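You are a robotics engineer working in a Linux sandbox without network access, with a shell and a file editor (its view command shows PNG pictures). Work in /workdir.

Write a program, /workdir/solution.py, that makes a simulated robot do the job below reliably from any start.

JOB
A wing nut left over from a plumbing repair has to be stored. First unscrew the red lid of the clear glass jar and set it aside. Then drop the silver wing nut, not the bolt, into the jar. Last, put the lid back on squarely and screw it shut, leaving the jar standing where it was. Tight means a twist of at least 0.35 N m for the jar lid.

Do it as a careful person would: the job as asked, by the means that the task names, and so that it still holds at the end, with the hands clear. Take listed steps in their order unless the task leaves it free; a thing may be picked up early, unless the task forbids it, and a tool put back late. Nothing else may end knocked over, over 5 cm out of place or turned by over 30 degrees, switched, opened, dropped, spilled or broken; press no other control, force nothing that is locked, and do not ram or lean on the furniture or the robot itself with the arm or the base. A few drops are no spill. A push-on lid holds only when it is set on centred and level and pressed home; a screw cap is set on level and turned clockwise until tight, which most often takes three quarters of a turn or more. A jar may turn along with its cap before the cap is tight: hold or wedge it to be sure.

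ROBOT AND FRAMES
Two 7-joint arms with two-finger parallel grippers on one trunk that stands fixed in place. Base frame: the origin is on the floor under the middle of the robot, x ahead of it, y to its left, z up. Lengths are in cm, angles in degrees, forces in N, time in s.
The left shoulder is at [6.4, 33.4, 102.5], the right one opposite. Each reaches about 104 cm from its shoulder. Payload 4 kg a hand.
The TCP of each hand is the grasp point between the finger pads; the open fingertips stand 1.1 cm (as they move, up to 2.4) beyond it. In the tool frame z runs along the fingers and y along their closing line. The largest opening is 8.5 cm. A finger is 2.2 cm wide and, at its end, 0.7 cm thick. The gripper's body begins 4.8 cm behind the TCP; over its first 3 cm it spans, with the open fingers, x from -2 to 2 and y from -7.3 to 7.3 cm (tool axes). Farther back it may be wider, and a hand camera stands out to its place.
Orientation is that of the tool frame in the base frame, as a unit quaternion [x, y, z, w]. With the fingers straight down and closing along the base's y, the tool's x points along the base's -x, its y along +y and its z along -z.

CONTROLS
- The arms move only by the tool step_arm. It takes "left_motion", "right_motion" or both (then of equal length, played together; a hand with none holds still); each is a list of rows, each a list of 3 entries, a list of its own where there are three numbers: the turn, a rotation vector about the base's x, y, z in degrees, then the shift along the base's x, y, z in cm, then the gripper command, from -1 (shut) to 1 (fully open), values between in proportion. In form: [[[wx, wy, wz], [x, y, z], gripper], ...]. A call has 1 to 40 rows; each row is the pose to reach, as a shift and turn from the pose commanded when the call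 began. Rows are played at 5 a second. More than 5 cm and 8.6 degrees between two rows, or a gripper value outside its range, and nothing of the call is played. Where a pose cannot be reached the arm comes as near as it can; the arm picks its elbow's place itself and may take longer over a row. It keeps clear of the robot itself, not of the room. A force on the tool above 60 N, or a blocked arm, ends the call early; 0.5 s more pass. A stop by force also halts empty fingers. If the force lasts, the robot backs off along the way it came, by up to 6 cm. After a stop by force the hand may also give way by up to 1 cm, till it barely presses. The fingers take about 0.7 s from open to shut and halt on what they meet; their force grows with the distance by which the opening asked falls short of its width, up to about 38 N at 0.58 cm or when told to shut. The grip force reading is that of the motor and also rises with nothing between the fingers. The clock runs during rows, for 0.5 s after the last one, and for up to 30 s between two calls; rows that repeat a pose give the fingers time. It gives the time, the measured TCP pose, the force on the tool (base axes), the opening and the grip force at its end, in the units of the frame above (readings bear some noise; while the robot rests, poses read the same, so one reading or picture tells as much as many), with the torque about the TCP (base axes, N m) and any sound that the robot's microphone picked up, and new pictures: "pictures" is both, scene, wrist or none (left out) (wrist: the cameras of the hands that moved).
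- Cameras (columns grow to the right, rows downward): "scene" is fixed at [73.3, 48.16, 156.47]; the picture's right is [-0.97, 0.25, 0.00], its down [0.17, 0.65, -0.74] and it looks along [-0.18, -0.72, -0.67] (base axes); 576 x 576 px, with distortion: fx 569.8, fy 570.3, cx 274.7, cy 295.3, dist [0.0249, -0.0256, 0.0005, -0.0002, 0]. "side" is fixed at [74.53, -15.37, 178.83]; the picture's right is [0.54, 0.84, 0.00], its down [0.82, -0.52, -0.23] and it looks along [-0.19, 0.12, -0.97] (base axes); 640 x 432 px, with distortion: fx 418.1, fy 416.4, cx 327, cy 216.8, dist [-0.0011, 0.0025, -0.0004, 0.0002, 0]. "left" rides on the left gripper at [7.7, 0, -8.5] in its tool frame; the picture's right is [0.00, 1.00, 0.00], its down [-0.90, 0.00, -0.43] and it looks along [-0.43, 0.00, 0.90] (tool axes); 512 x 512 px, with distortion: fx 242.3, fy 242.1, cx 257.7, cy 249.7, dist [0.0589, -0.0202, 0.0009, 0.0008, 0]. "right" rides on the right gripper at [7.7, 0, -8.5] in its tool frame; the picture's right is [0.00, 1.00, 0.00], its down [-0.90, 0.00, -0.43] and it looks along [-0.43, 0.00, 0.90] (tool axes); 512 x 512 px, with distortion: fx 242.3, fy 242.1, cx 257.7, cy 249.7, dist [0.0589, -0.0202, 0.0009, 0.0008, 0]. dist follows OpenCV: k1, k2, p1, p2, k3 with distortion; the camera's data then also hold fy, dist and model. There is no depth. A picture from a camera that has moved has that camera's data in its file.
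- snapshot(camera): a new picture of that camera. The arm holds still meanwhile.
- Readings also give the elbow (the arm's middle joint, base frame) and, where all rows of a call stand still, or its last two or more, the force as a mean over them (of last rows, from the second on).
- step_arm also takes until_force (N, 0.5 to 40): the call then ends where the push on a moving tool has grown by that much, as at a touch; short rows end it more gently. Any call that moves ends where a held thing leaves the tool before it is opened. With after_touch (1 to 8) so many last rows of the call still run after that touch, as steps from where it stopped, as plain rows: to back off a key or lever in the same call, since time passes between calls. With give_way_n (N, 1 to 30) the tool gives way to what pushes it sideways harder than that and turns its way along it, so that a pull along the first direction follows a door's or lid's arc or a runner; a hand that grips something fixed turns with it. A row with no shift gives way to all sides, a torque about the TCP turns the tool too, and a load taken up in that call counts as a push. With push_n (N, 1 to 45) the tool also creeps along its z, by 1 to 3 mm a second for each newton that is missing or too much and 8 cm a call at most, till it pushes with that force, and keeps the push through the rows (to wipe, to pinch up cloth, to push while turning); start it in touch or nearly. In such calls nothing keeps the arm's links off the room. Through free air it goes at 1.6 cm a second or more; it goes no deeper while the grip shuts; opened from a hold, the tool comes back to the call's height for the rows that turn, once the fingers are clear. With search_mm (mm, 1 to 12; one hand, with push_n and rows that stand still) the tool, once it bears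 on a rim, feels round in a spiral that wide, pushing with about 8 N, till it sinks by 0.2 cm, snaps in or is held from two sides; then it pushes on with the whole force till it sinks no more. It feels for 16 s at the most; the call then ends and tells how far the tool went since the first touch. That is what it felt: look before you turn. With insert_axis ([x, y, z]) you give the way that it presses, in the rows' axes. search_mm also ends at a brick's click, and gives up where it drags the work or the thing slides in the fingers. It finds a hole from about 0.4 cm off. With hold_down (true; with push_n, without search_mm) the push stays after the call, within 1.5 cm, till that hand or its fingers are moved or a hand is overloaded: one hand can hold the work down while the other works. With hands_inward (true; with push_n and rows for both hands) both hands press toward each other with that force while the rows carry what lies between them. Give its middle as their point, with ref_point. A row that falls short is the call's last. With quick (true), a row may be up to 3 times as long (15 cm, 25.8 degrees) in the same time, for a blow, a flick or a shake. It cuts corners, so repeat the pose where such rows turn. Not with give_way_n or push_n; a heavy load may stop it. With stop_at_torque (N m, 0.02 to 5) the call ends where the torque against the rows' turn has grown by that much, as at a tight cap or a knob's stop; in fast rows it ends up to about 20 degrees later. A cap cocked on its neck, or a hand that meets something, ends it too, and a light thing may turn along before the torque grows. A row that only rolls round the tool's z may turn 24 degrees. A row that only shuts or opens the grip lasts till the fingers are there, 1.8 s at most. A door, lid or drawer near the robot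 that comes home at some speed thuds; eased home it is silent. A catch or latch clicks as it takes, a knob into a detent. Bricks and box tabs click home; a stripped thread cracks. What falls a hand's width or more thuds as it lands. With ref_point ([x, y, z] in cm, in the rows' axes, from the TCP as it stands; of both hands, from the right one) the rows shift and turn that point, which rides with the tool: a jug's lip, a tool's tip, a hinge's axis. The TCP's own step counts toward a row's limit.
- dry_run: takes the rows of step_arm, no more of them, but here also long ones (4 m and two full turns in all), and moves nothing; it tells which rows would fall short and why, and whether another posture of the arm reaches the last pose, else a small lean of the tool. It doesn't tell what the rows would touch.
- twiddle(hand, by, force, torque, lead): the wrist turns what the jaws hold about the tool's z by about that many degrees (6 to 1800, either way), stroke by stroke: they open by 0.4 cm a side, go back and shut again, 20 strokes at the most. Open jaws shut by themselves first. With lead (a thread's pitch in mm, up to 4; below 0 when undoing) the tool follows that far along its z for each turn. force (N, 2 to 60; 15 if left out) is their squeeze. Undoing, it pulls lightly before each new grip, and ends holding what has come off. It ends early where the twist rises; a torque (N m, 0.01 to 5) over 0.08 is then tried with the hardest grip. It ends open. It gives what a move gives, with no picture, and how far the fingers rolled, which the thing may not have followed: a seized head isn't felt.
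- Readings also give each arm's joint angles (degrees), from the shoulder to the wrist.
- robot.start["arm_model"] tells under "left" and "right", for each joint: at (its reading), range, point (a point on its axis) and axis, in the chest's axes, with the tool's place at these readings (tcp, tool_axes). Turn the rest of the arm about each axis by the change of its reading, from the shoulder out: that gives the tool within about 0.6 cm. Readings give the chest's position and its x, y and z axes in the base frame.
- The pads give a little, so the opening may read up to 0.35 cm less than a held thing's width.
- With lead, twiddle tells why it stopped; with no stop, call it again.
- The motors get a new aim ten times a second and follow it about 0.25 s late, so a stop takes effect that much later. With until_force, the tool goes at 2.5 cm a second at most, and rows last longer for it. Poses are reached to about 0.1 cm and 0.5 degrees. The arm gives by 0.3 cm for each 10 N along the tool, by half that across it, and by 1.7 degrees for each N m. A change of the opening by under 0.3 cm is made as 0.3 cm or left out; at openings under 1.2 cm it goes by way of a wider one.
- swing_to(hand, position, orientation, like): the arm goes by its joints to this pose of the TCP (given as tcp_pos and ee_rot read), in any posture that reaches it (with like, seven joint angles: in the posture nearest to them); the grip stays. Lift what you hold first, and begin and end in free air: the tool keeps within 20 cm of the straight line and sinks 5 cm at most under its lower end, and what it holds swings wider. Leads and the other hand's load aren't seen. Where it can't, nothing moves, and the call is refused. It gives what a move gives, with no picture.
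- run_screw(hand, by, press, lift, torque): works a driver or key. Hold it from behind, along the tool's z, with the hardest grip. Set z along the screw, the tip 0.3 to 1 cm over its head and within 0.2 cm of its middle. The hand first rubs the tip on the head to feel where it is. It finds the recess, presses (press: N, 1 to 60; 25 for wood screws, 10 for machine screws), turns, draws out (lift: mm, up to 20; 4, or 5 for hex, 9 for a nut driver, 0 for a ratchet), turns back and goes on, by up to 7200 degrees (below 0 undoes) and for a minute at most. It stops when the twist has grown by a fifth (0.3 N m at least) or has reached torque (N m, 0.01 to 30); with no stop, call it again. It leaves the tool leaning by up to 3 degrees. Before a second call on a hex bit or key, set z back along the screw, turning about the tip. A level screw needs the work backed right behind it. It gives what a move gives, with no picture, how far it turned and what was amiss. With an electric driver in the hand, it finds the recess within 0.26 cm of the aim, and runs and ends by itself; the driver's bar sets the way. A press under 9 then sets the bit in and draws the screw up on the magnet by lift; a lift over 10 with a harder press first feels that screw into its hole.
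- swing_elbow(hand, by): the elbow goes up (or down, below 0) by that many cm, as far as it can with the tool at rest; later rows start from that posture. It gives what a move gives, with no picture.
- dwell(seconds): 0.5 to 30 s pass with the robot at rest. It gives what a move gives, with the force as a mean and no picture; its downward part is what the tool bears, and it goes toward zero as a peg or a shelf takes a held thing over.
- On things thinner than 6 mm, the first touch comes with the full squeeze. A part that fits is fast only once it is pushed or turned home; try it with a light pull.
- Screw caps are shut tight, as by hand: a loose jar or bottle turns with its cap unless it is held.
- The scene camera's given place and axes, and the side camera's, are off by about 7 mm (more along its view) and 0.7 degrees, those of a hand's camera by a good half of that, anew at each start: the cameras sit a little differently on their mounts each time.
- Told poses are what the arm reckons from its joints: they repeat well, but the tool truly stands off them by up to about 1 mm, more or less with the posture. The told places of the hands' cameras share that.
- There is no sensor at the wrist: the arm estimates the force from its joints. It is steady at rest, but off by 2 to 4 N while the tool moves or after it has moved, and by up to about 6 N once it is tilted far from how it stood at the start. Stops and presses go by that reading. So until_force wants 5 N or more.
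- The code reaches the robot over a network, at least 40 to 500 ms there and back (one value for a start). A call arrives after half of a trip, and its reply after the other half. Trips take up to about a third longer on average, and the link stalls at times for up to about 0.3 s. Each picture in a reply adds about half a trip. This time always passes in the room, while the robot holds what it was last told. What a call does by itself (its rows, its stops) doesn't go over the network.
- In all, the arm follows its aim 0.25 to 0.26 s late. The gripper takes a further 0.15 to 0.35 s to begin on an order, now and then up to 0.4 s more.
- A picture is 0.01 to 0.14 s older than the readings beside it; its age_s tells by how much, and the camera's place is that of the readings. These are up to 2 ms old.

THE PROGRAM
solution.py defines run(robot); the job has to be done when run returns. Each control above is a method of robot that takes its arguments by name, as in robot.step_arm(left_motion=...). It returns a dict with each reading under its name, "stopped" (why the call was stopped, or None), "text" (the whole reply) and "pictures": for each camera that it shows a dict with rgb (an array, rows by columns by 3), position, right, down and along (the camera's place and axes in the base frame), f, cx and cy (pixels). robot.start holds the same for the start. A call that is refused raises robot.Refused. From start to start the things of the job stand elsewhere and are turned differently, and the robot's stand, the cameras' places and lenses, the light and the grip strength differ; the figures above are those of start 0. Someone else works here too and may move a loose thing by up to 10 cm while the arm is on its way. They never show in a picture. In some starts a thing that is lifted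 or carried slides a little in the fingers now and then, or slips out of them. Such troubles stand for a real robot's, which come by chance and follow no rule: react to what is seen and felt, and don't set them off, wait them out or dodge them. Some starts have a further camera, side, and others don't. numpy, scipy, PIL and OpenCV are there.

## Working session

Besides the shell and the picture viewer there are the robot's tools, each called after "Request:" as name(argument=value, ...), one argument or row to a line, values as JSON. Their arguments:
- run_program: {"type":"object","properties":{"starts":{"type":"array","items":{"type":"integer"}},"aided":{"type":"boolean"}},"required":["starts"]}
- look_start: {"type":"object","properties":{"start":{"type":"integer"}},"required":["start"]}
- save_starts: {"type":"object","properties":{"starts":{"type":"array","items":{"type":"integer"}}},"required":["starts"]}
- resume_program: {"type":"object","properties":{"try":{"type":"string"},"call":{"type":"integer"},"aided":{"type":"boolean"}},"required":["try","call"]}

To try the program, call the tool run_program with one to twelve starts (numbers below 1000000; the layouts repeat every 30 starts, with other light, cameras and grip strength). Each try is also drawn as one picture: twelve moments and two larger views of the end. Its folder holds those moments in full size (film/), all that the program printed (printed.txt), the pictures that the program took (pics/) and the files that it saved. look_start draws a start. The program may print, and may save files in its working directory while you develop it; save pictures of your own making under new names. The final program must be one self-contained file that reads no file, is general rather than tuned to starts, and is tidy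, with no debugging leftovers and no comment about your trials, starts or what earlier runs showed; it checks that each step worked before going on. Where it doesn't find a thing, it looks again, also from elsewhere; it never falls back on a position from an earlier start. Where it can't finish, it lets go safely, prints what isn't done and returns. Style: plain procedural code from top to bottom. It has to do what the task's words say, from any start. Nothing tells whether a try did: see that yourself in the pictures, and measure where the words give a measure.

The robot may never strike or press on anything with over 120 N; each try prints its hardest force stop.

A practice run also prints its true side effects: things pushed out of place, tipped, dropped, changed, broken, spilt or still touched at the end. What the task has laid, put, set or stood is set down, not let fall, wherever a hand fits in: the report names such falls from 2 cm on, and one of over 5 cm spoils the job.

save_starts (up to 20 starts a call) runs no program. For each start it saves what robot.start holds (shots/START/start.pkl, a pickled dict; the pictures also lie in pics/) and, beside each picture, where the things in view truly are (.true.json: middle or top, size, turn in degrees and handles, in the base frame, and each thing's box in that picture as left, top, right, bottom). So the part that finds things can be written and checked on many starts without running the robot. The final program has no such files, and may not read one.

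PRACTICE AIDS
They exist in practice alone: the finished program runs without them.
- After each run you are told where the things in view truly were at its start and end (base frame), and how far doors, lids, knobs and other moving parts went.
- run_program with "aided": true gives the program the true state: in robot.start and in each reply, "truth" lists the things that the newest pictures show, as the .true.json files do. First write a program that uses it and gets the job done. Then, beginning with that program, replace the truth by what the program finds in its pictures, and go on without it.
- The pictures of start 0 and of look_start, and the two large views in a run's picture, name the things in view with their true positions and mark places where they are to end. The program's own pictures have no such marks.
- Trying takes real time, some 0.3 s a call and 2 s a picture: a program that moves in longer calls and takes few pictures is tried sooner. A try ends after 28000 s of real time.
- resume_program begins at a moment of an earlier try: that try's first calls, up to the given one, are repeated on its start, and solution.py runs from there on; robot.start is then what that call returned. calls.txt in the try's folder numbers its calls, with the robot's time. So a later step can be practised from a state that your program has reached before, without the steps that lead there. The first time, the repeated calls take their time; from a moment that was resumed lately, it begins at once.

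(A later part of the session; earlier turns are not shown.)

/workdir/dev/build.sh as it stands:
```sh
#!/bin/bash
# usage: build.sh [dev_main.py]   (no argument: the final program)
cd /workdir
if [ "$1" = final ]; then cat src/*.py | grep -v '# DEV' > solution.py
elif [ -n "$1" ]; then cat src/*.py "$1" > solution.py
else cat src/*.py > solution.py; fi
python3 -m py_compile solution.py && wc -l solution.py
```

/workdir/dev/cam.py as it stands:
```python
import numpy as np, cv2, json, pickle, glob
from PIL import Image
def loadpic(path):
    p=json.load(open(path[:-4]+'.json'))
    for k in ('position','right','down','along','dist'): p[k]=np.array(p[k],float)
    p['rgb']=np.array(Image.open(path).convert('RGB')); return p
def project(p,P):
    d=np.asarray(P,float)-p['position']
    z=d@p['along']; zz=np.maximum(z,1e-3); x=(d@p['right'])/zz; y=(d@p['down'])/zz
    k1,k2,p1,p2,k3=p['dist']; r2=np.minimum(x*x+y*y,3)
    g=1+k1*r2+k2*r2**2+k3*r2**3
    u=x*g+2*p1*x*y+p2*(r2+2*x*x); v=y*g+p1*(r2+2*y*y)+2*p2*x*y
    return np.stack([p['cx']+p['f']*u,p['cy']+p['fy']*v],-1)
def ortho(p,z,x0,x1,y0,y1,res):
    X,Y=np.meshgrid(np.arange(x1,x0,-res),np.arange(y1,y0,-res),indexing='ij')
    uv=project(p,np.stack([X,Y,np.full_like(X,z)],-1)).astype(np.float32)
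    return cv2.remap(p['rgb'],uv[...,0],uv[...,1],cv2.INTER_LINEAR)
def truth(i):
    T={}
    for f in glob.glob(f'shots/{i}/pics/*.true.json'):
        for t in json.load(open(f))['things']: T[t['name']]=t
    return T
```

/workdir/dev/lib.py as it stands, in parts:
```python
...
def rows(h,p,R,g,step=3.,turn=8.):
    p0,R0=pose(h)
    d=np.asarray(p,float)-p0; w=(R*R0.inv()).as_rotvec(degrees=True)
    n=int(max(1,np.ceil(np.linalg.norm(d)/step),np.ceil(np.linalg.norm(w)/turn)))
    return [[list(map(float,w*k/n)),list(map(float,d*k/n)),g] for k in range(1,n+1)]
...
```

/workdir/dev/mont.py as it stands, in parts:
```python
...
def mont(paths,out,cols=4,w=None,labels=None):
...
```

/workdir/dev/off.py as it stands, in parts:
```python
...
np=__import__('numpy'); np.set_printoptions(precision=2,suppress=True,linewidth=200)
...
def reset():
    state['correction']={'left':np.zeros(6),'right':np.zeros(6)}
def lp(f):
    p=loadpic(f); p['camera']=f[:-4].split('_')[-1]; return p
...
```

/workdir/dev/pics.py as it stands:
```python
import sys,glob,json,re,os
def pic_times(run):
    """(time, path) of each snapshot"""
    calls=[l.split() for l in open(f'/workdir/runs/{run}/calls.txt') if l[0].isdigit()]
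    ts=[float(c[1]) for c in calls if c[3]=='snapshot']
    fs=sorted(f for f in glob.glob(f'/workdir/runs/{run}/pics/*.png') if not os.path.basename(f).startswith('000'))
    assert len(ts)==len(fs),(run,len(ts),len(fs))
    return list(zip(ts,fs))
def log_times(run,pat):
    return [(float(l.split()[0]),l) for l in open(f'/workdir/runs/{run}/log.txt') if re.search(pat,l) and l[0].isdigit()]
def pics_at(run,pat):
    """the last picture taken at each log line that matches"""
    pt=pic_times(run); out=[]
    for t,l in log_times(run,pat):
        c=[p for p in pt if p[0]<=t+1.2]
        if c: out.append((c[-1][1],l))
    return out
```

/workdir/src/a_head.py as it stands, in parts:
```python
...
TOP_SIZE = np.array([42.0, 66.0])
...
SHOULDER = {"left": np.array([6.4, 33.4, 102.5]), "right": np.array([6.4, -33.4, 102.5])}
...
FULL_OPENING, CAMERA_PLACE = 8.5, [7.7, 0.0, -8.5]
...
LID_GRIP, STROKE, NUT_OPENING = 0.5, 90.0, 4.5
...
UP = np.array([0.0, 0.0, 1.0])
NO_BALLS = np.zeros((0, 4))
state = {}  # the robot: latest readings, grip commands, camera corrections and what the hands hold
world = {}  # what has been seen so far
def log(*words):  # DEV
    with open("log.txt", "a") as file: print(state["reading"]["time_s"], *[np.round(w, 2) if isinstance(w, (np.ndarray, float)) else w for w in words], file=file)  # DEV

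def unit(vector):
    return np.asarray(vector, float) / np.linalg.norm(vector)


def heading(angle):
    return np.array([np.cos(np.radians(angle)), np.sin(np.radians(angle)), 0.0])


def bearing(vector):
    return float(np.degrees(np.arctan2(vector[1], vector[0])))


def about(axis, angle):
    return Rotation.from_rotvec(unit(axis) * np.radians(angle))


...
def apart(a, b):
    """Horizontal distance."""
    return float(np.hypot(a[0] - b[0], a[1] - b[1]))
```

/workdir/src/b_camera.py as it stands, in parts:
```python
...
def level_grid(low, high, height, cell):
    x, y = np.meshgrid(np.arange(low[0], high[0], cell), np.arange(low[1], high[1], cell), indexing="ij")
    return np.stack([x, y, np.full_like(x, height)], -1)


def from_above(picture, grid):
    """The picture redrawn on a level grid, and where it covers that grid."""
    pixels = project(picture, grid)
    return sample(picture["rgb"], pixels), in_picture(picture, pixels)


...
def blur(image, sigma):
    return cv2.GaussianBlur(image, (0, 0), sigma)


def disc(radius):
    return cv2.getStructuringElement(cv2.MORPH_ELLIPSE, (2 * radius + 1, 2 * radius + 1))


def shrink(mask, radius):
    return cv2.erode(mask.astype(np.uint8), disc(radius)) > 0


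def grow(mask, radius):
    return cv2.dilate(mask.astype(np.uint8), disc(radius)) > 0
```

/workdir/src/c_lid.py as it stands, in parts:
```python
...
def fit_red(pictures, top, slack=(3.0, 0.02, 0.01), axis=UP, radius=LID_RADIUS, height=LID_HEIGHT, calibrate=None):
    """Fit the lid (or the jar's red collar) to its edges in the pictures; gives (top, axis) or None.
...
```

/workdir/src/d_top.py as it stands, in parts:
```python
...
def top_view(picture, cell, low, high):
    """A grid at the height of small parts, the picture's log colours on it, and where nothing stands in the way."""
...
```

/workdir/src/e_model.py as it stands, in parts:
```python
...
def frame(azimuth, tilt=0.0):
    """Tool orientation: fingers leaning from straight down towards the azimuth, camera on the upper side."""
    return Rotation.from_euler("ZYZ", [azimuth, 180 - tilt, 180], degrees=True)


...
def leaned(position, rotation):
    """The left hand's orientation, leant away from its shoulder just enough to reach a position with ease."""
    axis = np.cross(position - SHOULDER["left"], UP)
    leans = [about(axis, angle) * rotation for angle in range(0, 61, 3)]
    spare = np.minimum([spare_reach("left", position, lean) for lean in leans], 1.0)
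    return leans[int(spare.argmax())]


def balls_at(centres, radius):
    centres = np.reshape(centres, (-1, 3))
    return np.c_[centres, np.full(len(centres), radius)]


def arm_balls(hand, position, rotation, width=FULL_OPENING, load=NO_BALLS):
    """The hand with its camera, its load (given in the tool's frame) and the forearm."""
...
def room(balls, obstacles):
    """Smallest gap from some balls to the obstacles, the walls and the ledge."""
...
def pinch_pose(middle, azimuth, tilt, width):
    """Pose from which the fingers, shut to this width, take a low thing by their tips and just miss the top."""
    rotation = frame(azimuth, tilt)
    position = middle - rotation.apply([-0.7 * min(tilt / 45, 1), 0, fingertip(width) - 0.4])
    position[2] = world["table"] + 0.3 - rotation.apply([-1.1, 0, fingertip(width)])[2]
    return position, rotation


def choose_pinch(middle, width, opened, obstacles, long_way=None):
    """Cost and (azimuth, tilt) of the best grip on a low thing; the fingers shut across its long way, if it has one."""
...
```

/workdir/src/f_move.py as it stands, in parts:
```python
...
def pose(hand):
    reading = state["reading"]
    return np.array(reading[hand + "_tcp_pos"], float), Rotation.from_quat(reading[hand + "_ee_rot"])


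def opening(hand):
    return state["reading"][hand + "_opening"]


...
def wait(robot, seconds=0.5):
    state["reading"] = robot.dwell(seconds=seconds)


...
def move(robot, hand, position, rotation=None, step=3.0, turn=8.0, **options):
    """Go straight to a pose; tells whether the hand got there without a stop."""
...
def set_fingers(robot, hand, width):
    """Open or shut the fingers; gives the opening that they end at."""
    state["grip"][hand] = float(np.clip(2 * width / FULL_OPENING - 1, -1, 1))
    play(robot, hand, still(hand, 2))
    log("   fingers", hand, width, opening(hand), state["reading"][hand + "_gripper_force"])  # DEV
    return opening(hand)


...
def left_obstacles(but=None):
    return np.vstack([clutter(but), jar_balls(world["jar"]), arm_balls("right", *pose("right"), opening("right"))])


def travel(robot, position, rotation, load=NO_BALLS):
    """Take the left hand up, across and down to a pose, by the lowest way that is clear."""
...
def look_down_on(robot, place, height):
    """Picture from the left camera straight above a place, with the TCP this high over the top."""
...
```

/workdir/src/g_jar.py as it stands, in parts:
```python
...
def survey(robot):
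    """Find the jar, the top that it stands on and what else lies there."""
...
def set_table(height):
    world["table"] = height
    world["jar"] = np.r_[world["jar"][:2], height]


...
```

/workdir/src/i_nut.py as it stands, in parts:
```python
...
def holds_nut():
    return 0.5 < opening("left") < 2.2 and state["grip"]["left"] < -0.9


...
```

```bash
cd /workdir && cat > dev/m_drop.py <<'EOF'


def run(robot):
    import json
    state.update(reading=robot.start, grip={"left": 1.0, "right": 1.0}, holding=False, true=set(),
                 correction={"left": np.zeros(6), "right": np.zeros(6)})
    world.update(lid=None, open=False, parts=[], brush=NO_BALLS)
    survey(robot); set_table(80.0)
    rng = np.random.default_rng(int(abs(world["nut"][0]) * 1000))
    out = []
    def shot(tag):
        arms = np.vstack([arm_balls(side, *pose(side), opening(side)) for side in SHOULDER])
        s = robot.snapshot(camera="left")
        t = {x["name"]: x for x in s["truth"]}
        out.append(dict(tag=tag, nut=t.get("wing nut"), bolt=t.get("bolt"), arms=arms.tolist()))
        json.dump(dict(out=out, jar=world["jar"].tolist(), low=world["low"].tolist(), brush=world["brush"].tolist()), open("drops.json", "w"))
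        return t.get("wing nut"), t.get("bolt")
    global look
    real = look
    look = lambda robot, hand: None
    look_down_on(robot, world["nut"], 11)
    nut, bolt = shot("first")
    bolts = [p["at"] for p in world["parts"][1:]]
    world["parts"] = world["parts"][1:]
    for k in range(5):
        c = np.array(nut["centre"]); c[2] = 80.9
        cost, grip = choose_pinch(c, 1.2, NUT_OPENING, left_obstacles(c), nut["yaw"])
        if cost >= 50: print("no grip"); break
        set_fingers(robot, "left", NUT_OPENING)
        p, r = pinch_pose(c, *grip, 1.2)
        travel(robot, p + 4 * UP, leaned(p + 4 * UP, r))
        if k: 
            n2, _ = shot("hover")
        else:
            wait(robot, 3); n2, _ = shot("hover")
            if n2 is None or apart(n2["centre"], c) > 0.3:
                look_down_on(robot, c, 20); nut, _ = shot("high"); continue
        move(robot, "left", p + 2.5 * UP, r)
        move(robot, "left", p, step=0.6, until_force=6)
        w = set_fingers(robot, "left", 0)
        move(robot, "left", p + 3 * UP, step=1.0)
        print(k, "tilt", nut["tilt"], "skew", round(abs((grip[0] - nut["yaw"] + 90) % 180 - 90)), "lean", grip[1], "op", w, opening("left"), end=" | ")
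        if holds_nut():
            for _ in range(200):
                spot = np.array([rng.uniform(world["low"][0] + 9, 84), rng.uniform(world["high"][1] - 36, world["high"][1] - 10), 80.0])
                if apart(spot, world["jar"]) > 15 and all(apart(spot, b) > 7 for b in bolts) and room(balls_at(spot, 8), world["brush"]) > 0: break
            q = spot + UP * rng.uniform(7, 12)
            rot = frame(bearing(spot - SHOULDER["left"]) + rng.uniform(-40, 40), 30) * about([0, 0, 1], rng.uniform(-80, 80))
            travel(robot, q, leaned(q, rot))
            set_fingers(robot, "left", FULL_OPENING)
            c = spot
        set_fingers(robot, "left", FULL_OPENING)
        look_down_on(robot, c, 20)
        nut, _ = shot("high")
        if nut is None or nut["centre"][2] < 79: print("lost"); break
        look_down_on(robot, np.array(nut["centre"]), 11)
        shot("close")
    print()
EOF
dev/build.sh dev/m_drop.py
```

```text
1316 solution.py
```

Request:
run_program(
  starts=[30,31,33,35,36,37,40,42,43,44,46,48],
  aided=true,
)

```text
start 30: the program ran to its end; ended at 119 s after 88 calls; force stops 0; side effects: none; picture: runs/017_start30/film.png
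truly, at the start (base frame, cm): glass jar middle [85.2, -13.6, 84.9], turned 162.0 degrees; wing nut middle [69.1, -12.9, 81.0], turned 167.0 degrees; parts jar top [85.2, -13.6, 80.4], turned 162.0 degrees
truly, at the end (base frame, cm): glass jar middle [85.2, -13.6, 84.9], turned 162.0 degrees; wing nut middle [69.5, 0.6, 80.5], turned -81.0 degrees; parts jar top [85.2, -13.6, 80.4], turned 162.0 degrees; bolt middle [71.8, 9.0, 80.9], turned -90.0 degrees; jar lid middle [85.2, -13.6, 89.4], turned 162.0 degrees; hand brush middle [78.7, -35.0, 83.9], turned -5.0 degrees
truly, parts that move: right low cupboard door turns from 0 (shut) to 108 (open) degrees: 0 at the start, 0 to 0 on the way, 0 at the end; left low cupboard door turns from 0 (shut) to 108 (open) degrees: 0 at the start, 0 to 0 on the way, 0 at the end; tube light switch rocker turns from -7 (shut) to 7 (open) degrees: 7 at the start, 7 to 7 on the way, 7 at the end
1 tilt 0 skew 8 lean 30 op 1.23 1.23 | 2 tilt 114 skew 7 lean 15 op 0.84 0.84 | 3 tilt 90 skew 13 lean 10 op 0.84 0.84 | 4 tilt 114 skew 24 lean 30 op 0.84 0.84 |

start 31: the program ran to its end; ended at 142 s after 96 calls; force stops 0; side effects: none; picture: runs/017_start31/film.png
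truly, at the start (base frame, cm): glass jar middle [86.1, -18.0, 84.9], turned 78.0 degrees; wing nut middle [78.4, 5.5, 81.0], turned -133.0 degrees; parts jar top [86.1, -18.0, 80.4], turned 78.0 degrees; bolt middle [72.4, 9.0, 80.9], turned -90.0 degrees
truly, at the end (base frame, cm): glass jar middle [86.1, -18.0, 84.9], turned 78.0 degrees; wing nut middle [75.5, -4.5, 81.0], turned -177.0 degrees; parts jar top [86.1, -18.0, 80.4], turned 78.0 degrees; bolt middle [72.4, 9.0, 80.9], turned -90.0 degrees; jar lid middle [86.1, -18.0, 89.4], turned 78.0 degrees; hand brush middle [78.7, -35.0, 83.9], turned -5.0 degrees
truly, parts that move: tube light switch rocker turns from -7 (shut) to 7 (open) degrees: 7 at the start, 7 to 7 on the way, 7 at the end; left low cupboard door turns from 0 (shut) to 108 (open) degrees: 0 at the start, 0 to 0 on the way, 0 at the end
0 tilt 0 skew 28 lean 20 op 1.39 1.39 | 1 tilt 114 skew 20 lean 35 op 0.84 0.84 | 2 tilt 114 skew 13 lean 20 op 0.84 0.84 | 3 tilt 114 skew 12 lean 10 op 1.2 1.2 | 4 tilt 0 skew 10 lean 15 op 0.0 0.0 |

start 33: the program ran to its end; ended at 137 s after 96 calls; force stops 0; side effects: none; picture: runs/017_start33/film.png
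truly, at the start (base frame, cm): glass jar middle [79.0, -3.9, 84.9], turned -143.0 degrees; wing nut middle [56.1, 6.0, 81.0], turned 41.0 degrees; parts jar top [79.0, -3.9, 80.4], turned -143.0 degrees; bolt middle [59.7, 24.0, 80.9], turned -90.0 degrees
truly, at the end (base frame, cm): glass jar middle [79.0, -3.9, 84.9], turned -143.0 degrees; wing nut middle [85.5, 10.1, 81.1], turned -157.0 degrees; parts jar top [79.0, -3.9, 80.4], turned -143.0 degrees; jar lid middle [79.0, -3.9, 89.4], turned -143.0 degrees; bolt middle [59.7, 24.0, 80.9], turned -90.0 degrees; hand brush middle [68.7, -20.0, 83.9], turned -5.0 degrees
truly, parts that move: left low cupboard door turns from 0 (shut) to 108 (open) degrees: 0 at the start, 0 to 0 on the way, 0 at the end; right low cupboard door turns from 0 (shut) to 108 (open) degrees: 0 at the start, 0 to 0 on the way, 0 at the end
0 tilt 0 skew 10 lean 0 op 1.25 1.25 | 1 tilt 114 skew 15 lean 0 op 0.87 0.87 | 2 tilt 114 skew 12 lean 0 op 1.59 1.59 | 3 tilt 90 skew 14 lean 0 op 0.0 0.0 | 4 tilt 90 skew 10 lean 0 op 1.57 1.57 |

start 35: the program ran to its end; ended at 157 s after 99 calls; force stops 0; side effects: none; picture: runs/017_start35/film.png
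truly, at the start (base frame, cm): glass jar middle [85.5, -13.9, 84.9], turned -118.0 degrees; wing nut middle [67.4, 6.9, 81.0], turned -115.0 degrees; parts jar top [85.5, -13.9, 80.4], turned -118.0 degrees
truly, at the end (base frame, cm): glass jar middle [85.5, -13.9, 84.9], turned -118.0 degrees; wing nut middle [76.8, 2.8, 80.6], turned 158.0 degrees; parts jar top [85.5, -13.9, 80.4], turned -118.0 degrees; bolt middle [83.1, 9.0, 80.9], turned -90.0 degrees; jar lid middle [85.5, -13.9, 89.4], turned -118.0 degrees; hand brush middle [78.7, -35.0, 83.9], turned -5.0 degrees
truly, parts that move: tube light switch rocker turns from -7 (shut) to 7 (open) degrees: 7 at the start, 7 to 7 on the way, 7 at the end; left low cupboard door turns from 0 (shut) to 108 (open) degrees: 0 at the start, 0 to 0 on the way, 0 at the end
0 tilt 0 skew 8 lean 0 op 1.29 1.29 | 1 tilt 114 skew 21 lean 35 op 0.97 0.97 | 2 tilt 114 skew 9 lean 5 op 0.97 0.94 | 3 tilt 114 skew 13 lean 20 op 0.86 0.86 | 4 tilt 114 skew 8 lean 15 op 1.17 1.17 |

start 36: the program ran to its end; ended at 127 s after 96 calls; force stops 0; side effects: none; picture: runs/017_start36/film.png
truly, at the start (base frame, cm): glass jar middle [68.7, 6.1, 84.9], turned 170.0 degrees; wing nut middle [83.0, 20.9, 81.0], turned -116.0 degrees; parts jar top [68.7, 6.1, 80.4], turned 170.0 degrees; jar lid middle [68.7, 6.1, 89.4], turned 170.0 degrees
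truly, at the end (base frame, cm): glass jar middle [68.7, 6.1, 84.9], turned 170.0 degrees; wing nut middle [80.7, 14.7, 81.0], turned 162.0 degrees; parts jar top [68.7, 6.1, 80.4], turned 170.0 degrees; jar lid middle [68.7, 6.1, 89.4], turned 170.0 degrees; bolt middle [87.9, 19.0, 80.9], turned -90.0 degrees; hand brush middle [73.7, -25.0, 83.9], turned -5.0 degrees
truly, parts that move: tube light switch rocker turns from -7 (shut) to 7 (open) degrees: 7 at the start, 7 to 7 on the way, 7 at the end
0 tilt 0 skew 43 lean 20 op 1.41 1.41 | 1 tilt 0 skew 19 lean 20 op 1.41 0.0 | 2 tilt 114 skew 9 lean 20 op 1.15 1.15 | 3 tilt 114 skew 8 lean 35 op 0.84 0.84 | 4 tilt 114 skew 11 lean 10 op 1.2 1.2 |

start 37: the program ran to its end; ended at 143 s after 105 calls; force stops 0; side effects: none; picture: runs/017_start37/film.png
truly, at the start (base frame, cm): glass jar middle [72.8, 2.4, 84.9], turned 139.0 degrees; wing nut middle [77.7, 12.4, 81.0], turned -156.0 degrees; parts jar top [72.8, 2.4, 80.4], turned 139.0 degrees
truly, at the end (base frame, cm): glass jar middle [72.8, 2.4, 84.9], turned 139.0 degrees; wing nut middle [78.1, -16.8, 80.5], turned 146.0 degrees; parts jar top [72.8, 2.4, 80.4], turned 139.0 degrees; jar lid middle [72.8, 2.4, 89.4], turned 139.0 degrees; hand brush middle [78.7, -35.0, 83.9], turned -5.0 degrees; bolt middle [85.7, 9.0, 80.9], turned -90.0 degrees
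truly, parts that move: left low cupboard door turns from 0 (shut) to 108 (open) degrees: 0 at the start, 0 to 0 on the way, 0 at the end; right low cupboard door turns from 0 (shut) to 108 (open) degrees: 0 at the start, 0 to 0 on the way, 0 at the end
0 tilt 0 skew 0 lean 15 op 1.24 1.24 | 1 tilt 114 skew 25 lean 45 op 0.84 0.84 | 2 tilt 114 skew 8 lean 20 op 0.84 0.84 | 3 tilt 114 skew 17 lean 30 op 0.84 0.84 | 4 tilt 114 skew 21 lean 20 op 0.84 0.84 |

start 40: the program ran to its end; ended at 152 s after 99 calls; force stops 0; side effects: none; picture: runs/017_start40/film.png
truly, at the start (base frame, cm): glass jar middle [69.6, -13.9, 84.9], turned 51.0 degrees; wing nut middle [87.0, 0.5, 81.0], turned -14.0 degrees; parts jar top [69.6, -13.9, 80.4], turned 51.0 degrees; jar lid middle [69.6, -13.9, 89.4], turned 51.0 degrees
truly, at the end (base frame, cm): glass jar middle [69.6, -13.9, 84.9], turned 51.0 degrees; wing nut middle [80.9, 3.6, 80.5], turned 44.0 degrees; parts jar top [69.6, -13.9, 80.4], turned 51.0 degrees; bolt middle [80.0, 13.8, 80.9], turned -90.0 degrees; jar lid middle [69.6, -13.9, 89.4], turned 51.0 degrees; hand brush middle [78.7, -35.0, 83.9], turned -5.0 degrees
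truly, parts that move: left low cupboard door turns from 0 (shut) to 108 (open) degrees: 0 at the start, 0 to 0 on the way, 0 at the end
0 tilt 0 skew 8 lean 35 op 1.25 1.25 | 1 tilt 114 skew 19 lean 30 op 0.9 0.9 | 2 tilt 114 skew 7 lean 25 op 0.83 0.83 | 3 tilt 114 skew 13 lean 20 op 0.83 0.83 | 4 tilt 114 skew 5 lean 20 op 0.83 0.83 |

start 42: the program ran to its end; ended at 150 s after 99 calls; force stops 0; side effects: none; picture: runs/017_start42/film.png
truly, at the start (base frame, cm): glass jar middle [57.3, -5.2, 84.9], turned 85.0 degrees; wing nut middle [70.7, 10.1, 81.0], turned -75.0 degrees; parts jar top [57.3, -5.2, 80.4], turned 85.0 degrees; jar lid middle [57.3, -5.2, 89.4], turned 85.0 degrees; hand brush middle [58.7, -20.0, 83.9], turned -5.0 degrees
truly, at the end (base frame, cm): glass jar middle [57.3, -5.2, 84.9], turned 85.0 degrees; wing nut middle [55.0, 23.1, 80.5], turned 168.0 degrees; parts jar top [57.3, -5.2, 80.4], turned 85.0 degrees; bolt middle [77.8, 24.0, 80.9], turned -90.0 degrees; jar lid middle [57.3, -5.2, 89.4], turned 85.0 degrees; hand brush middle [58.7, -20.0, 83.9], turned -5.0 degrees
truly, parts that move: left low cupboard door turns from 0 (shut) to 108 (open) degrees: 0 at the start, 0 to 0 on the way, 0 at the end
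0 tilt 0 skew 15 lean 15 op 1.41 1.41 | 1 tilt 114 skew 1 lean 10 op 1.07 1.07 | 2 tilt 0 skew 10 lean 0 op 1.24 1.24 | 3 tilt 114 skew 11 lean 5 op 1.05 0.84 | 4 tilt 90 skew 8 lean 0 op 1.55 1.55 |

start 43: the program ran to its end; ended at 154 s after 99 calls; force stops 0; side effects: none; picture: runs/017_start43/film.png
truly, at the start (base frame, cm): glass jar middle [96.2, -13.3, 84.9], turned -47.0 degrees; wing nut middle [67.8, 13.9, 81.0], turned -124.0 degrees; parts jar top [96.2, -13.3, 80.4], turned -47.0 degrees
truly, at the end (base frame, cm): glass jar middle [96.2, -13.3, 84.9], turned -47.0 degrees; wing nut middle [70.8, -8.5, 81.0], turned 66.0 degrees; parts jar top [96.2, -13.3, 80.4], turned -47.0 degrees; bolt middle [80.0, 0.9, 80.9], turned -90.0 degrees; hand brush middle [78.7, -30.0, 83.9], turned -5.0 degrees; jar lid middle [96.2, -13.3, 89.4], turned -47.0 degrees
truly, parts that move: left low cupboard door turns from 0 (shut) to 108 (open) degrees: 0 at the start, 0 to 0 on the way, 0 at the end; right low cupboard door turns from 0 (shut) to 108 (open) degrees: 0 at the start, 0 to 0 on the way, 0 at the end
0 tilt 0 skew 14 lean 0 op 1.25 1.25 | 1 tilt 0 skew 10 lean 0 op 1.25 1.25 | 2 tilt 114 skew 24 lean 45 op 0.85 0.85 | 3 tilt 114 skew 8 lean 10 op 0.85 0.85 | 4 tilt 114 skew 14 lean 25 op 0.85 0.85 |

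start 44: the program ran to its end; ended at 147 s after 99 calls; force stops 0; side effects: none; picture: runs/017_start44/film.png
truly, at the start (base frame, cm): glass jar middle [95.6, -15.0, 84.9], turned -69.0 degrees; wing nut middle [70.9, 12.6, 81.0], turned 88.0 degrees; parts jar top [95.6, -15.0, 80.4], turned -69.0 degrees
truly, at the end (base frame, cm): glass jar middle [95.6, -15.0, 84.9], turned -69.0 degrees; wing nut middle [86.8, 7.2, 80.6], turned 92.0 degrees; parts jar top [95.6, -15.0, 80.4], turned -69.0 degrees; bolt middle [90.0, 14.0, 80.9], turned -90.0 degrees; jar lid middle [95.6, -15.0, 89.4], turned -69.0 degrees; hand brush middle [78.7, -30.0, 83.9], turned -5.0 degrees
truly, parts that move: left low cupboard door turns from 0 (shut) to 108 (open) degrees: 0 at the start, 0 to 0 on the way, 0 at the end; right low cupboard door turns from 0 (shut) to 108 (open) degrees: 0 at the start, 0 to 0 on the way, 0 at the end
0 tilt 0 skew 14 lean 0 op 1.25 1.25 | 1 tilt 0 skew 10 lean 25 op 1.28 1.28 | 2 tilt 0 skew 7 lean 15 op 1.28 1.28 | 3 tilt 114 skew 10 lean 25 op 0.83 0.83 | 4 tilt 114 skew 11 lean 5 op 0.83 0.83 |

start 46: the program ran to its end; ended at 133 s after 96 calls; force stops 0; side effects: none; picture: runs/017_start46/film.png
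truly, at the start (base frame, cm): glass jar middle [84.2, -5.9, 84.9], turned 50.0 degrees; wing nut middle [74.9, 6.5, 81.0], turned -49.0 degrees; parts jar top [84.2, -5.9, 80.4], turned 50.0 degrees
truly, at the end (base frame, cm): glass jar middle [84.2, -5.9, 84.9], turned 50.0 degrees; wing nut middle [66.7, -8.8, 80.5], turned -118.0 degrees; parts jar top [84.2, -5.9, 80.4], turned 50.0 degrees; jar lid middle [84.2, -5.9, 89.4], turned 50.0 degrees; hand brush middle [73.7, -30.0, 83.9], turned -5.0 degrees; bolt middle [92.5, 14.0, 80.9], turned -90.0 degrees
truly, parts that move: left low cupboard door turns from 0 (shut) to 108 (open) degrees: 0 at the start, 0 to 0 on the way, 0 at the end; right low cupboard door turns from 0 (shut) to 108 (open) degrees: 0 at the start, 0 to 0 on the way, 0 at the end
0 tilt 0 skew 8 lean 10 op 1.27 1.27 | 1 tilt 0 skew 17 lean 20 op 0.0 0.0 | 2 tilt 0 skew 13 lean 5 op 1.35 1.35 | 3 tilt 0 skew 7 lean 10 op 1.27 1.27 | 4 tilt 114 skew 12 lean 15 op 0.85 0.85 |

start 48: the program ran to its end; ended at 123 s after 88 calls; force stops 0; side effects: none; picture: runs/017_start48/film.png
truly, at the start (base frame, cm): glass jar middle [81.0, -16.4, 84.9], turned -111.0 degrees; wing nut middle [89.2, 12.0, 81.0], turned -70.0 degrees; parts jar top [81.0, -16.4, 80.4], turned -111.0 degrees
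truly, at the end (base frame, cm): glass jar middle [81.0, -16.4, 84.9], turned -111.0 degrees; wing nut middle [71.1, 0.2, 80.5], turned 79.0 degrees; parts jar top [81.0, -16.4, 80.4], turned -111.0 degrees; jar lid middle [81.0, -16.4, 89.4], turned -111.0 degrees; bolt middle [93.8, 14.0, 80.9], turned -90.0 degrees; hand brush middle [78.7, -30.0, 83.9], turned -5.0 degrees
truly, parts that move: tube light switch rocker turns from -7 (shut) to 7 (open) degrees: 7 at the start, 7 to 7 on the way, 7 at the end; left low cupboard door turns from 0 (shut) to 108 (open) degrees: 0 at the start, 0 to 0 on the way, 0 at the end; right low cupboard door turns from 0 (shut) to 108 (open) degrees: 0 at the start, 0 to 0 on the way, 0 at the end
1 tilt 0 skew 20 lean 20 op 1.4 1.4 | 2 tilt 114 skew 9 lean 25 op 0.83 0.83 | 3 tilt 114 skew 11 lean 5 op 0.88 0.88 | 4 tilt 114 skew 13 lean 25 op 0.83 0.83 |
```

```bash
cd /workdir && cat > dev/drops.py <<'EOF'
exec(open('/workdir/dev/off.py').read())
def dropdata():
    out=[]
    for run in sorted(glob.glob('/workdir/runs/017_start*')):
        D=json.load(open(run+'/drops.json'))
        fs=sorted(f for f in glob.glob(run+'/pics/*_left.png') if '/000_' not in f)[-len(D['out']):]
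        for f,o in zip(fs,D['out']):
            out.append(dict(o,f=f,run=int(run[-2:]),jar=np.array(D['jar']),low=np.array(D['low']),brush=np.array(D['brush']).reshape(-1,4)))
    return out
def enter(d):
    world.update(table=80.,lid=None,parts=[],brush=d['brush'],low=d['low'],high=d['low']+TOP_SIZE,jar=d['jar'])
    p=lp(d['f']); p['arms']=np.array(d['arms']); return p
EOF
python3 - <<'EOF'
exec(open('/workdir/dev/drops.py').read())
D=dropdata(); ims=[];lab=[]
for d in D:
    if d['tag']=='close' and d['nut']['tilt']>10:
        p=enter(d); c=np.array(d['nut']['centre'])
        g=level_grid(c[:2]-3,c[:2]+3,80.5,0.04); im,_=from_above(p,g)
        ims.append(np.ascontiguousarray(im[::-1,::-1])); lab.append(f"{d['run']} t{d['nut']['tilt']} y{d['nut']['yaw']:.0f} z{c[2]}")
print(len(ims)); mont(ims,'/tmp/m.png',10,None,lab)
EOF
```

```text
46
```

View /tmp/m.png

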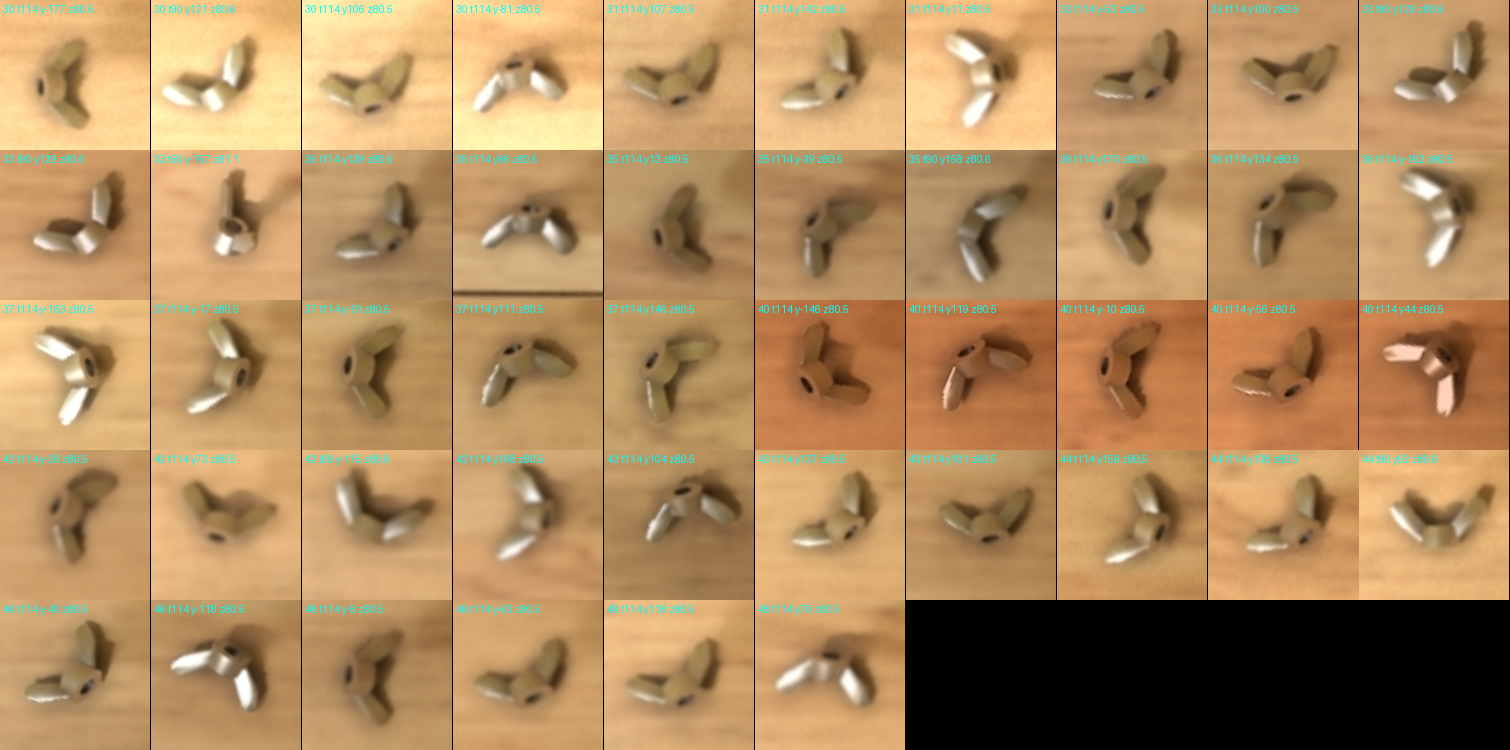

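```bash
cd /workdir && cat > dev/t6.py <<'EOF'
exec(open('/workdir/dev/drops.py').read())
def silhouette(picture, near, thr=0.45):
    cell = 0.1
    grid = level_grid(near[:2] - 7, near[:2] + 7, world["table"] + 0.5, cell)
    image, seen = from_above(picture, grid)
    _,_,seen = top_view(picture, cell, near[:2] - 7, near[:2] + 7)
    tone = blur(np.log(image.astype(np.float32) + 8) - np.log(cv2.medianBlur(image, 41).astype(np.float32) + 8), 0.8)
    odd = (np.abs(tone[..., 0]) + 3 * np.maximum(tone[..., 1] - tone[..., 0], 0) + np.maximum(tone[...,2]-tone[...,1],0)) * seen
    close = np.linalg.norm((grid - near)[..., :2], axis=-1) < 1.5
    level = np.percentile(odd[close], 85)
    mask = cv2.morphologyEx((odd > max(thr * level,0.1)).astype(np.uint8), cv2.MORPH_CLOSE, disc(2))
    mask = cv2.morphologyEx(mask, cv2.MORPH_OPEN, disc(1))
    labels = cv2.connectedComponents(mask)[1]
    votes = np.bincount(labels[close], minlength=2)[1:]
    if not votes.any(): return None
    inside = labels == votes.argmax() + 1
    cells = grid[inside][:, :2]
    hull = cv2.convexHull(cells.astype(np.float32))[:,0]
    d = cdist(hull, hull); a, b = np.unravel_index(d.argmax(), d.shape)
    w, v = np.linalg.eigh(np.cov(cells.T))
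    vis=np.ascontiguousarray(image[::-1,::-1]).copy(); e=(inside&~shrink(inside,1))[::-1,::-1]; vis[e]=(0,0,255)
    return dict(mid=cells.mean(0), ang=bearing(v[:, 1]), ang2=bearing(hull[a]-hull[b]), length=d.max(), sd=np.sqrt(w), area=len(cells) * cell ** 2, level=level, vis=vis[25:-25,25:-25], cut=(grow(inside,2)&~seen).any())
if __name__=='__main__':
    D=dropdata(); ims=[];lab=[]; rows={'nut':[],'bolt':[]}
    for d in D:
        p=None
        for kind in ('nut','bolt'):
            t=d[kind]
            if t is None or (kind=='nut' and t['tilt']<10): continue
            p=p or enter(d); c=np.array(t['centre'])
            if apart(c,p['position'])>14 or d['tag']=='high': continue
            r=silhouette(p,c+[0.3,-0.3,0])
            if r is None: print('none',d['f'],kind,d['tag']); continue
            da=lambda a:(a-t['yaw']+90)%180-90
            rows[kind].append([d['run'],d['tag']=='hover',apart(r['mid'],c),da(r['ang']),da(r['ang2']),r['length'],*r['sd'],r['area'],r['level'],r['cut']])
            if kind=='bolt' or abs(da(r['ang']))>15 or r['length']>4.6 or r['length']<3.3 or apart(r['mid'],c)>.8: ims.append(r['vis']); lab.append(f"{d['run']} {d['tag'][0]} {r['length']:.1f} {da(r['ang']):.0f} {r['cut']:d}")
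    for k,v in rows.items():
        v=np.array(v)
        for h in (0,1):
            w=v[(v[:,1]==h)&(v[:,-1]==0)]
            print(k,'hover' if h else 'close',len(w),'of',(v[:,1]==h).sum(),' err ang ang2 len sd sd area level'); print(np.percentile(w[:,2:-1],[0,5,50,95,100],axis=0))
    mont(ims[:60],'/tmp/m.png',12,125,lab)
EOF
python3 dev/t6.py
```

```text
none /workdir/runs/017_start31/pics/016_left.png bolt hover
none /workdir/runs/017_start31/pics/117_left.png bolt close
none /workdir/runs/017_start40/pics/105_left.png bolt hover
none /workdir/runs/017_start42/pics/104_left.png bolt hover
nut close 46 of 46  err ang ang2 len sd sd area level
[[  0.08 -27.46 -33.3    3.35   0.43   0.84   4.08   0.39]
 [  0.13  -7.11  -9.59   3.52   0.47   0.9    4.88   0.44]
 [  0.36  -0.58  -1.42   3.95   0.52   1.06   5.59   0.58]
 [  0.62   6.08  11.82   4.23   0.62   1.14   6.08   0.78]
 [  0.91   7.03  14.5    5.81   0.66   1.34   6.63   0.88]]
nut hover 27 of 37  err ang ang2 len sd sd area level
[[  0.08 -11.36 -12.52   3.45   0.47   0.87   4.87   0.35]
 [  0.09  -8.35  -7.27   3.59   0.48   0.94   4.96   0.48]
 [  0.32  -1.63   0.75   4.03   0.51   1.1    5.51   0.64]
 [  0.74   4.22   6.26   4.81   0.64   1.34   7.71   0.84]
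 [  1.16  13.72  10.17   6.74   0.67   1.91   8.73   0.89]]
bolt close 15 of 23  err ang ang2 len sd sd area level
[[  0.19  -2.78 -10.67   5.89   0.43   1.6    8.55   0.44]
 [  0.19  -2.67  -8.27   6.2    0.43   1.76   8.62   0.44]
 [  0.55   0.29   1.71   6.82   0.48   1.95  10.17   0.48]
 [  1.15   2.24  10.14   7.22   0.51   2.11  11.4    0.58]
 [  1.22   3.16  10.98   7.22   0.52   2.12  11.43   0.59]]
bolt hover 8 of 15  err ang ang2 len sd sd area level
[[  0.24  -3.33 -11.14   6.51   0.44   1.86   8.63   0.42]
 [  0.33  -2.98  -9.94   6.51   0.45   1.86   8.92   0.43]
 [  0.79  -0.36  -0.44   6.73   0.47   1.91   9.88   0.51]
 [  1.28   1.07   5.12   7.35   0.52   2.15  11.18   0.58]
 [  1.32   1.59   5.12   7.47   0.53   2.2   11.21   0.59]]
```

View /tmp/m.png

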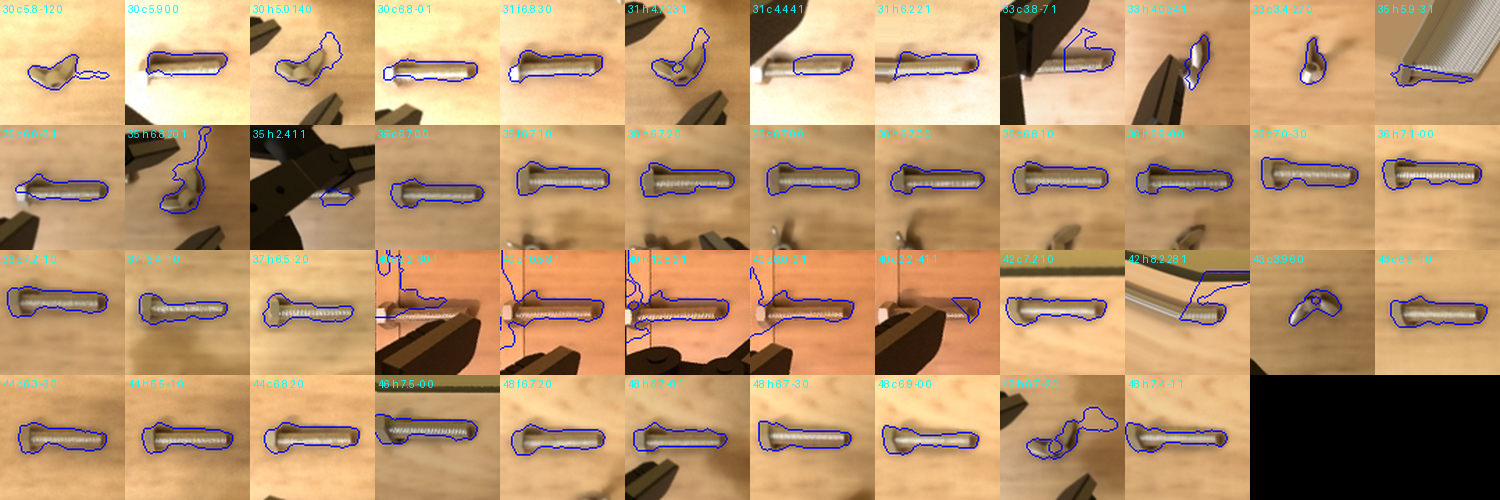

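```bash
cd /workdir && cat > dev/t7.py <<'EOF'
exec(open('/workdir/dev/off.py').read())
from pics import *
import re
data=[]
for run in sorted(glob.glob('/workdir/runs/01[3-6]_start*')):
    r=run.split('/')[-1]; L=open(run+'/log.txt').read().split('\n'); pt=pic_times(r)
    t=[float(l.split()[0]) for l in L if ' calibrate right' in l][0]
    k=max(i for i,p in enumerate(pt) if p[0]<=t+1.2)
    tj=[l for l in L if 'truth right' in l and "'jar'" in l][0]
    jar=np.array(eval(re.search(r"'jar', (\[[^\]]*\])",tj)[1]))
    side=float([l for l in L if 'take_jar side' in l][0].split()[3])
    data.append((r,[lp(f) for _,f in pt[k-3:k+1]],lp(pt[k+1][1]),lp(pics_at(r,'close_on_jar')[0][0]),jar+[0,0,5.2],side))
def test(**kw):
    E=[]
    for r,ps,mid,close,top,side in data:
        reset(); f=fit_red(ps,top+[.3,.3,.3],(3,1.5,.01),calibrate='right',**kw)
        if not f: print('fail',r); continue
        c=state['fit'][0]
        g=fit_red([mid],f[0],**kw); h=fit_red([close],f[0],**kw)
        T=np.array([heading(side),heading(side+90),UP])
        E.append(np.r_[T@(f[0]-top),(T@(g[0]-top))[:2],(T@(h[0]-top))[:2],c[5:]])
    E=np.array(E); print(kw); print(' mean',E.mean(0)); print(' sd  ',E.std(0)); print(' max ',np.abs(E).max(0))
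print('calib(along,lat,z) mid(along,lat) close(along,lat) bias, corr')
test(); test(radius=3.0); test(radius=2.95); test(radius=3.0,height=1.7)
EOF
python3 dev/t7.py
```

```text
calib(along,lat,z) mid(along,lat) close(along,lat) bias, corr
{}
 mean [ 0.03 -0.03 -0.13  0.13 -0.04  0.26 -0.06  0.08  0.02 -0.17  0.07  0.69 -0.05 -0.08]
 sd   [0.14 0.16 0.07 0.16 0.15 0.16 0.15 0.12 0.23 0.27 0.51 0.15 0.11 0.09]
 max  [0.39 0.42 0.27 0.42 0.41 0.64 0.4  0.34 0.51 0.56 1.23 0.98 0.34 0.33]
{'radius': 3.0}
 mean [ 0.02 -0.03 -0.13  0.14 -0.05  0.16 -0.06  0.15  0.02 -0.07  0.31  0.66 -0.05 -0.07]
 sd   [0.15 0.16 0.07 0.16 0.15 0.16 0.15 0.11 0.23 0.27 0.51 0.15 0.11 0.09]
 max  [0.39 0.42 0.26 0.45 0.42 0.53 0.41 0.4  0.49 0.56 1.35 0.95 0.34 0.31]
{'radius': 2.95}
 mean [ 0.01 -0.03 -0.13  0.16 -0.05 -0.1  -0.07  0.21  0.02  0.04  0.55  0.62 -0.05 -0.07]
 sd   [0.15 0.16 0.07 0.16 0.16 0.23 0.19 0.11 0.22 0.27 0.5  0.14 0.11 0.09]
 max  [0.39 0.42 0.25 0.48 0.42 0.54 0.51 0.45 0.48 0.66 1.57 0.91 0.34 0.3 ]
{'radius': 3.0, 'height': 1.7}
 mean [ 0.03 -0.04 -0.09  0.09 -0.05  0.08 -0.07  0.08  0.02 -0.02  0.16  0.39 -0.05 -0.05]
 sd   [0.14 0.16 0.07 0.15 0.15 0.16 0.15 0.12 0.23 0.28 0.52 0.13 0.11 0.09]
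 max  [0.39 0.43 0.23 0.37 0.42 0.44 0.41 0.34 0.5  0.63 1.23 0.66 0.35 0.25]
```

```bash
cd /workdir && sed -i 's/^test(); .*/test(radius=3.0,height=1.85); test(radius=3.0,height=2.0)/' dev/t7.py && cat >> dev/t7.py <<'EOF'
E={}
for run in sorted(glob.glob('/workdir/runs/01[3-6]_start*')):
    r=run.split('/')[-1]; L=open(run+'/log.txt').read().split('\n'); pt=pic_times(r)
    t=[float(l.split()[0]) for l in L if ' calibrate left' in l][0]
    k=max(i for i,p in enumerate(pt) if p[0]<=t+1.2)
    tj=[l for l in L if 'truth left' in l and "'jar'" in l and float(l.split()[0])<=t][-1]
    top=np.array(eval(re.search(r"'jar', (\[[^\]]*\])",tj)[1]))+[0,0,5.23]
    ps=[lp(f) for _,f in pt[k-2:k+1]]
    f_l,l_l=pics_at(r,'see_lid')[0]; tl=float(l_l.split()[0])
    tj=[l for l in L if 'truth left' in l and "'lid'" in l and float(l.split()[0])<=tl][-1]
    lid=np.array(eval(re.search(r"'lid', (\[[^\]]*\])",tj)[1])); lid[2]=81.52
    for kw in ((3.05,1.5),(3.0,1.7),(3.0,1.85),(3.0,2.0)):
        reset(); f=fit_red(ps,top+[.2,.2,0],calibrate='left',radius=kw[0],height=kw[1]); c=state['fit'][0]
        g=fit_red([lp(f_l)],lid,radius=kw[0]); n=state['fit'][1][0]; b=state['fit'][0][5]
        ax=np.array(lp(f_l)['position'])-lid; ax[2]=0; ax=unit(ax)
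        E.setdefault(kw,[]).append(np.r_[(f[0]-top)[:2],c[5:],(g[0]-lid)@ax,np.cross(g[0]-lid,ax)[2],n[0]/n[1],b])
print('jar xy, bias, corr(6), lid err(2), inliers, bias')
for k,v in E.items():
    v=np.array(v); print(k); print(' mean',v.mean(0)); print(' sd  ',v.std(0))
EOF
python3 dev/t7.py
```

```text
calib(along,lat,z) mid(along,lat) close(along,lat) bias, corr
{'radius': 3.0, 'height': 1.85}
 mean [ 0.03 -0.05 -0.06  0.04 -0.06  0.02 -0.07  0.04  0.03  0.02  0.03  0.18 -0.05 -0.02]
 sd   [0.14 0.16 0.07 0.14 0.15 0.15 0.15 0.12 0.24 0.28 0.53 0.12 0.12 0.09]
 max  [0.39 0.44 0.2  0.3  0.42 0.36 0.41 0.34 0.51 0.68 1.28 0.43 0.35 0.2 ]
{'radius': 3.0, 'height': 2.0}
 mean [ 0.03 -0.05 -0.03 -0.   -0.07 -0.03 -0.08  0.    0.04  0.04 -0.11 -0.   -0.04 -0.01]
 sd   [0.14 0.16 0.07 0.13 0.15 0.15 0.15 0.13 0.24 0.28 0.53 0.11 0.11 0.09]
 max  [0.39 0.45 0.18 0.26 0.43 0.3  0.41 0.39 0.53 0.71 1.42 0.23 0.33 0.22]
jar xy, bias, corr(6), lid err(2), inliers, bias
(3.05, 1.5)
 mean [-0.04  0.03  0.09 -0.01  0.17  0.03 -0.36  0.06  0.02 -0.12 -0.02  0.84 -0.78]
 sd   [0.09 0.1  0.09 0.27 0.17 0.36 0.08 0.07 0.02 0.12 0.11 0.09 0.2 ]
(3.0, 1.7)
 mean [-0.04  0.03  0.07 -0.02  0.11  0.21 -0.21  0.04  0.02 -0.11 -0.02  0.84 -0.74]
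 sd   [0.09 0.1  0.09 0.27 0.17 0.36 0.06 0.07 0.02 0.12 0.11 0.08 0.22]
(3.0, 1.85)
 mean [-0.04  0.03  0.03 -0.02  0.07  0.18 -0.12  0.02  0.01 -0.1  -0.02  0.83 -0.72]
 sd   [0.09 0.1  0.09 0.27 0.17 0.36 0.06 0.08 0.02 0.12 0.11 0.07 0.22]
(3.0, 2.0)
 mean [-0.04  0.03 -0.01 -0.03  0.03  0.14 -0.06  0.01  0.   -0.09 -0.02  0.83 -0.72]
 sd   [0.09 0.1  0.08 0.27 0.17 0.36 0.06 0.08 0.02 0.12 0.11 0.07 0.23]
```

```bash
cd /workdir && cat > dev/t8.py <<'EOF'
exec(open('/workdir/dev/off.py').read())
from pics import *
import re
E={}
for run in sorted(glob.glob('/workdir/runs/01[3-6]_start*')):
    r=run.split('/')[-1]; L=open(run+'/log.txt').read().split('\n'); pt=pic_times(r)
    t=[float(l.split()[0]) for l in L if ' calibrate left' in l][0]
    k=max(i for i,p in enumerate(pt) if p[0]<=t+1.2)
    def tru(name,t):
        tj=[l for l in L if 'truth left' in l and f"'{name}'" in l and float(l.split()[0])<=t][-1]
        return np.array(eval(re.search(rf"'{name}', (\[[^\]]*\])",tj)[1]))
    top=tru('jar',t)+[0,0,5.23]
    reset(); f=fit_red([lp(f) for _,f in pt[k-2:k+1]],top+[.2,.2,0],calibrate='left',radius=3.0,height=2.0); off=f[0]-top
    for h in (1.5,1.3,1.1):
        for f_l,l_l in pics_at(r,'see_lid'):
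            lid=tru('lid',float(l_l.split()[0])); lid[2]=81.52; p=lp(f_l)
            g=fit_red([p],lid,radius=3.0,height=h); n=state['fit'][1][0]; b=state['fit'][0][5]
            ax=np.array(p['position'])-lid; ax[2]=0; ax=unit(ax)
            E.setdefault(('table',h),[]).append(np.r_[(g[0]-lid-off)@ax,np.cross(g[0]-lid-off,ax)[2],0,0,n[0]/n[1],b])
        for f_l,l_l in pics_at(r,'held_lid'):
            lid=tru('lid',float(l_l.split()[0]))+[0,0,.75]; p=lp(f_l)
            g=fit_red([p],lid,(.5,.5,6),radius=3.0,height=h); n=state['fit'][1][0]; b=state['fit'][0][5]
            ax=np.array(p['position'])-lid; ax[2]=0; ax=unit(ax)
            E.setdefault(('held',h),[]).append(np.r_[(g[0]-lid-off)@ax,np.cross(g[0]-lid-off,ax)[2],(g[0]-lid)[2],np.degrees(g[1]@ax),n[0]/n[1],b])
for k,v in sorted(E.items()):
    v=np.array(v); print(k,' mean',v.mean(0),' sd',v.std(0),'min inl',v[:,4].min().round(2))
EOF
python3 dev/t8.py
```

```text
('held', 1.1)  mean [ 0.08 -0.01 -0.08  2.26  0.95  0.01]  sd [0.06 0.05 0.05 0.88 0.04 0.01] min inl 0.88
('held', 1.3)  mean [ 0.04 -0.01 -0.08  1.41  0.95  0.  ]  sd [0.05 0.05 0.05 0.52 0.05 0.01] min inl 0.86
('held', 1.5)  mean [ 0.02 -0.   -0.08  0.86  0.96  0.  ]  sd [0.05 0.05 0.05 0.81 0.05 0.01] min inl 0.86
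('table', 1.1)  mean [-0.05  0.    0.    0.    0.81 -0.62]  sd [0.07 0.04 0.   0.   0.04 0.2 ] min inl 0.71
('table', 1.3)  mean [-0.06  0.    0.    0.    0.82 -0.7 ]  sd [0.07 0.04 0.   0.   0.05 0.23] min inl 0.74
('table', 1.5)  mean [-0.07  0.    0.    0.    0.84 -0.74]  sd [0.07 0.04 0.   0.   0.07 0.22] min inl 0.68
```

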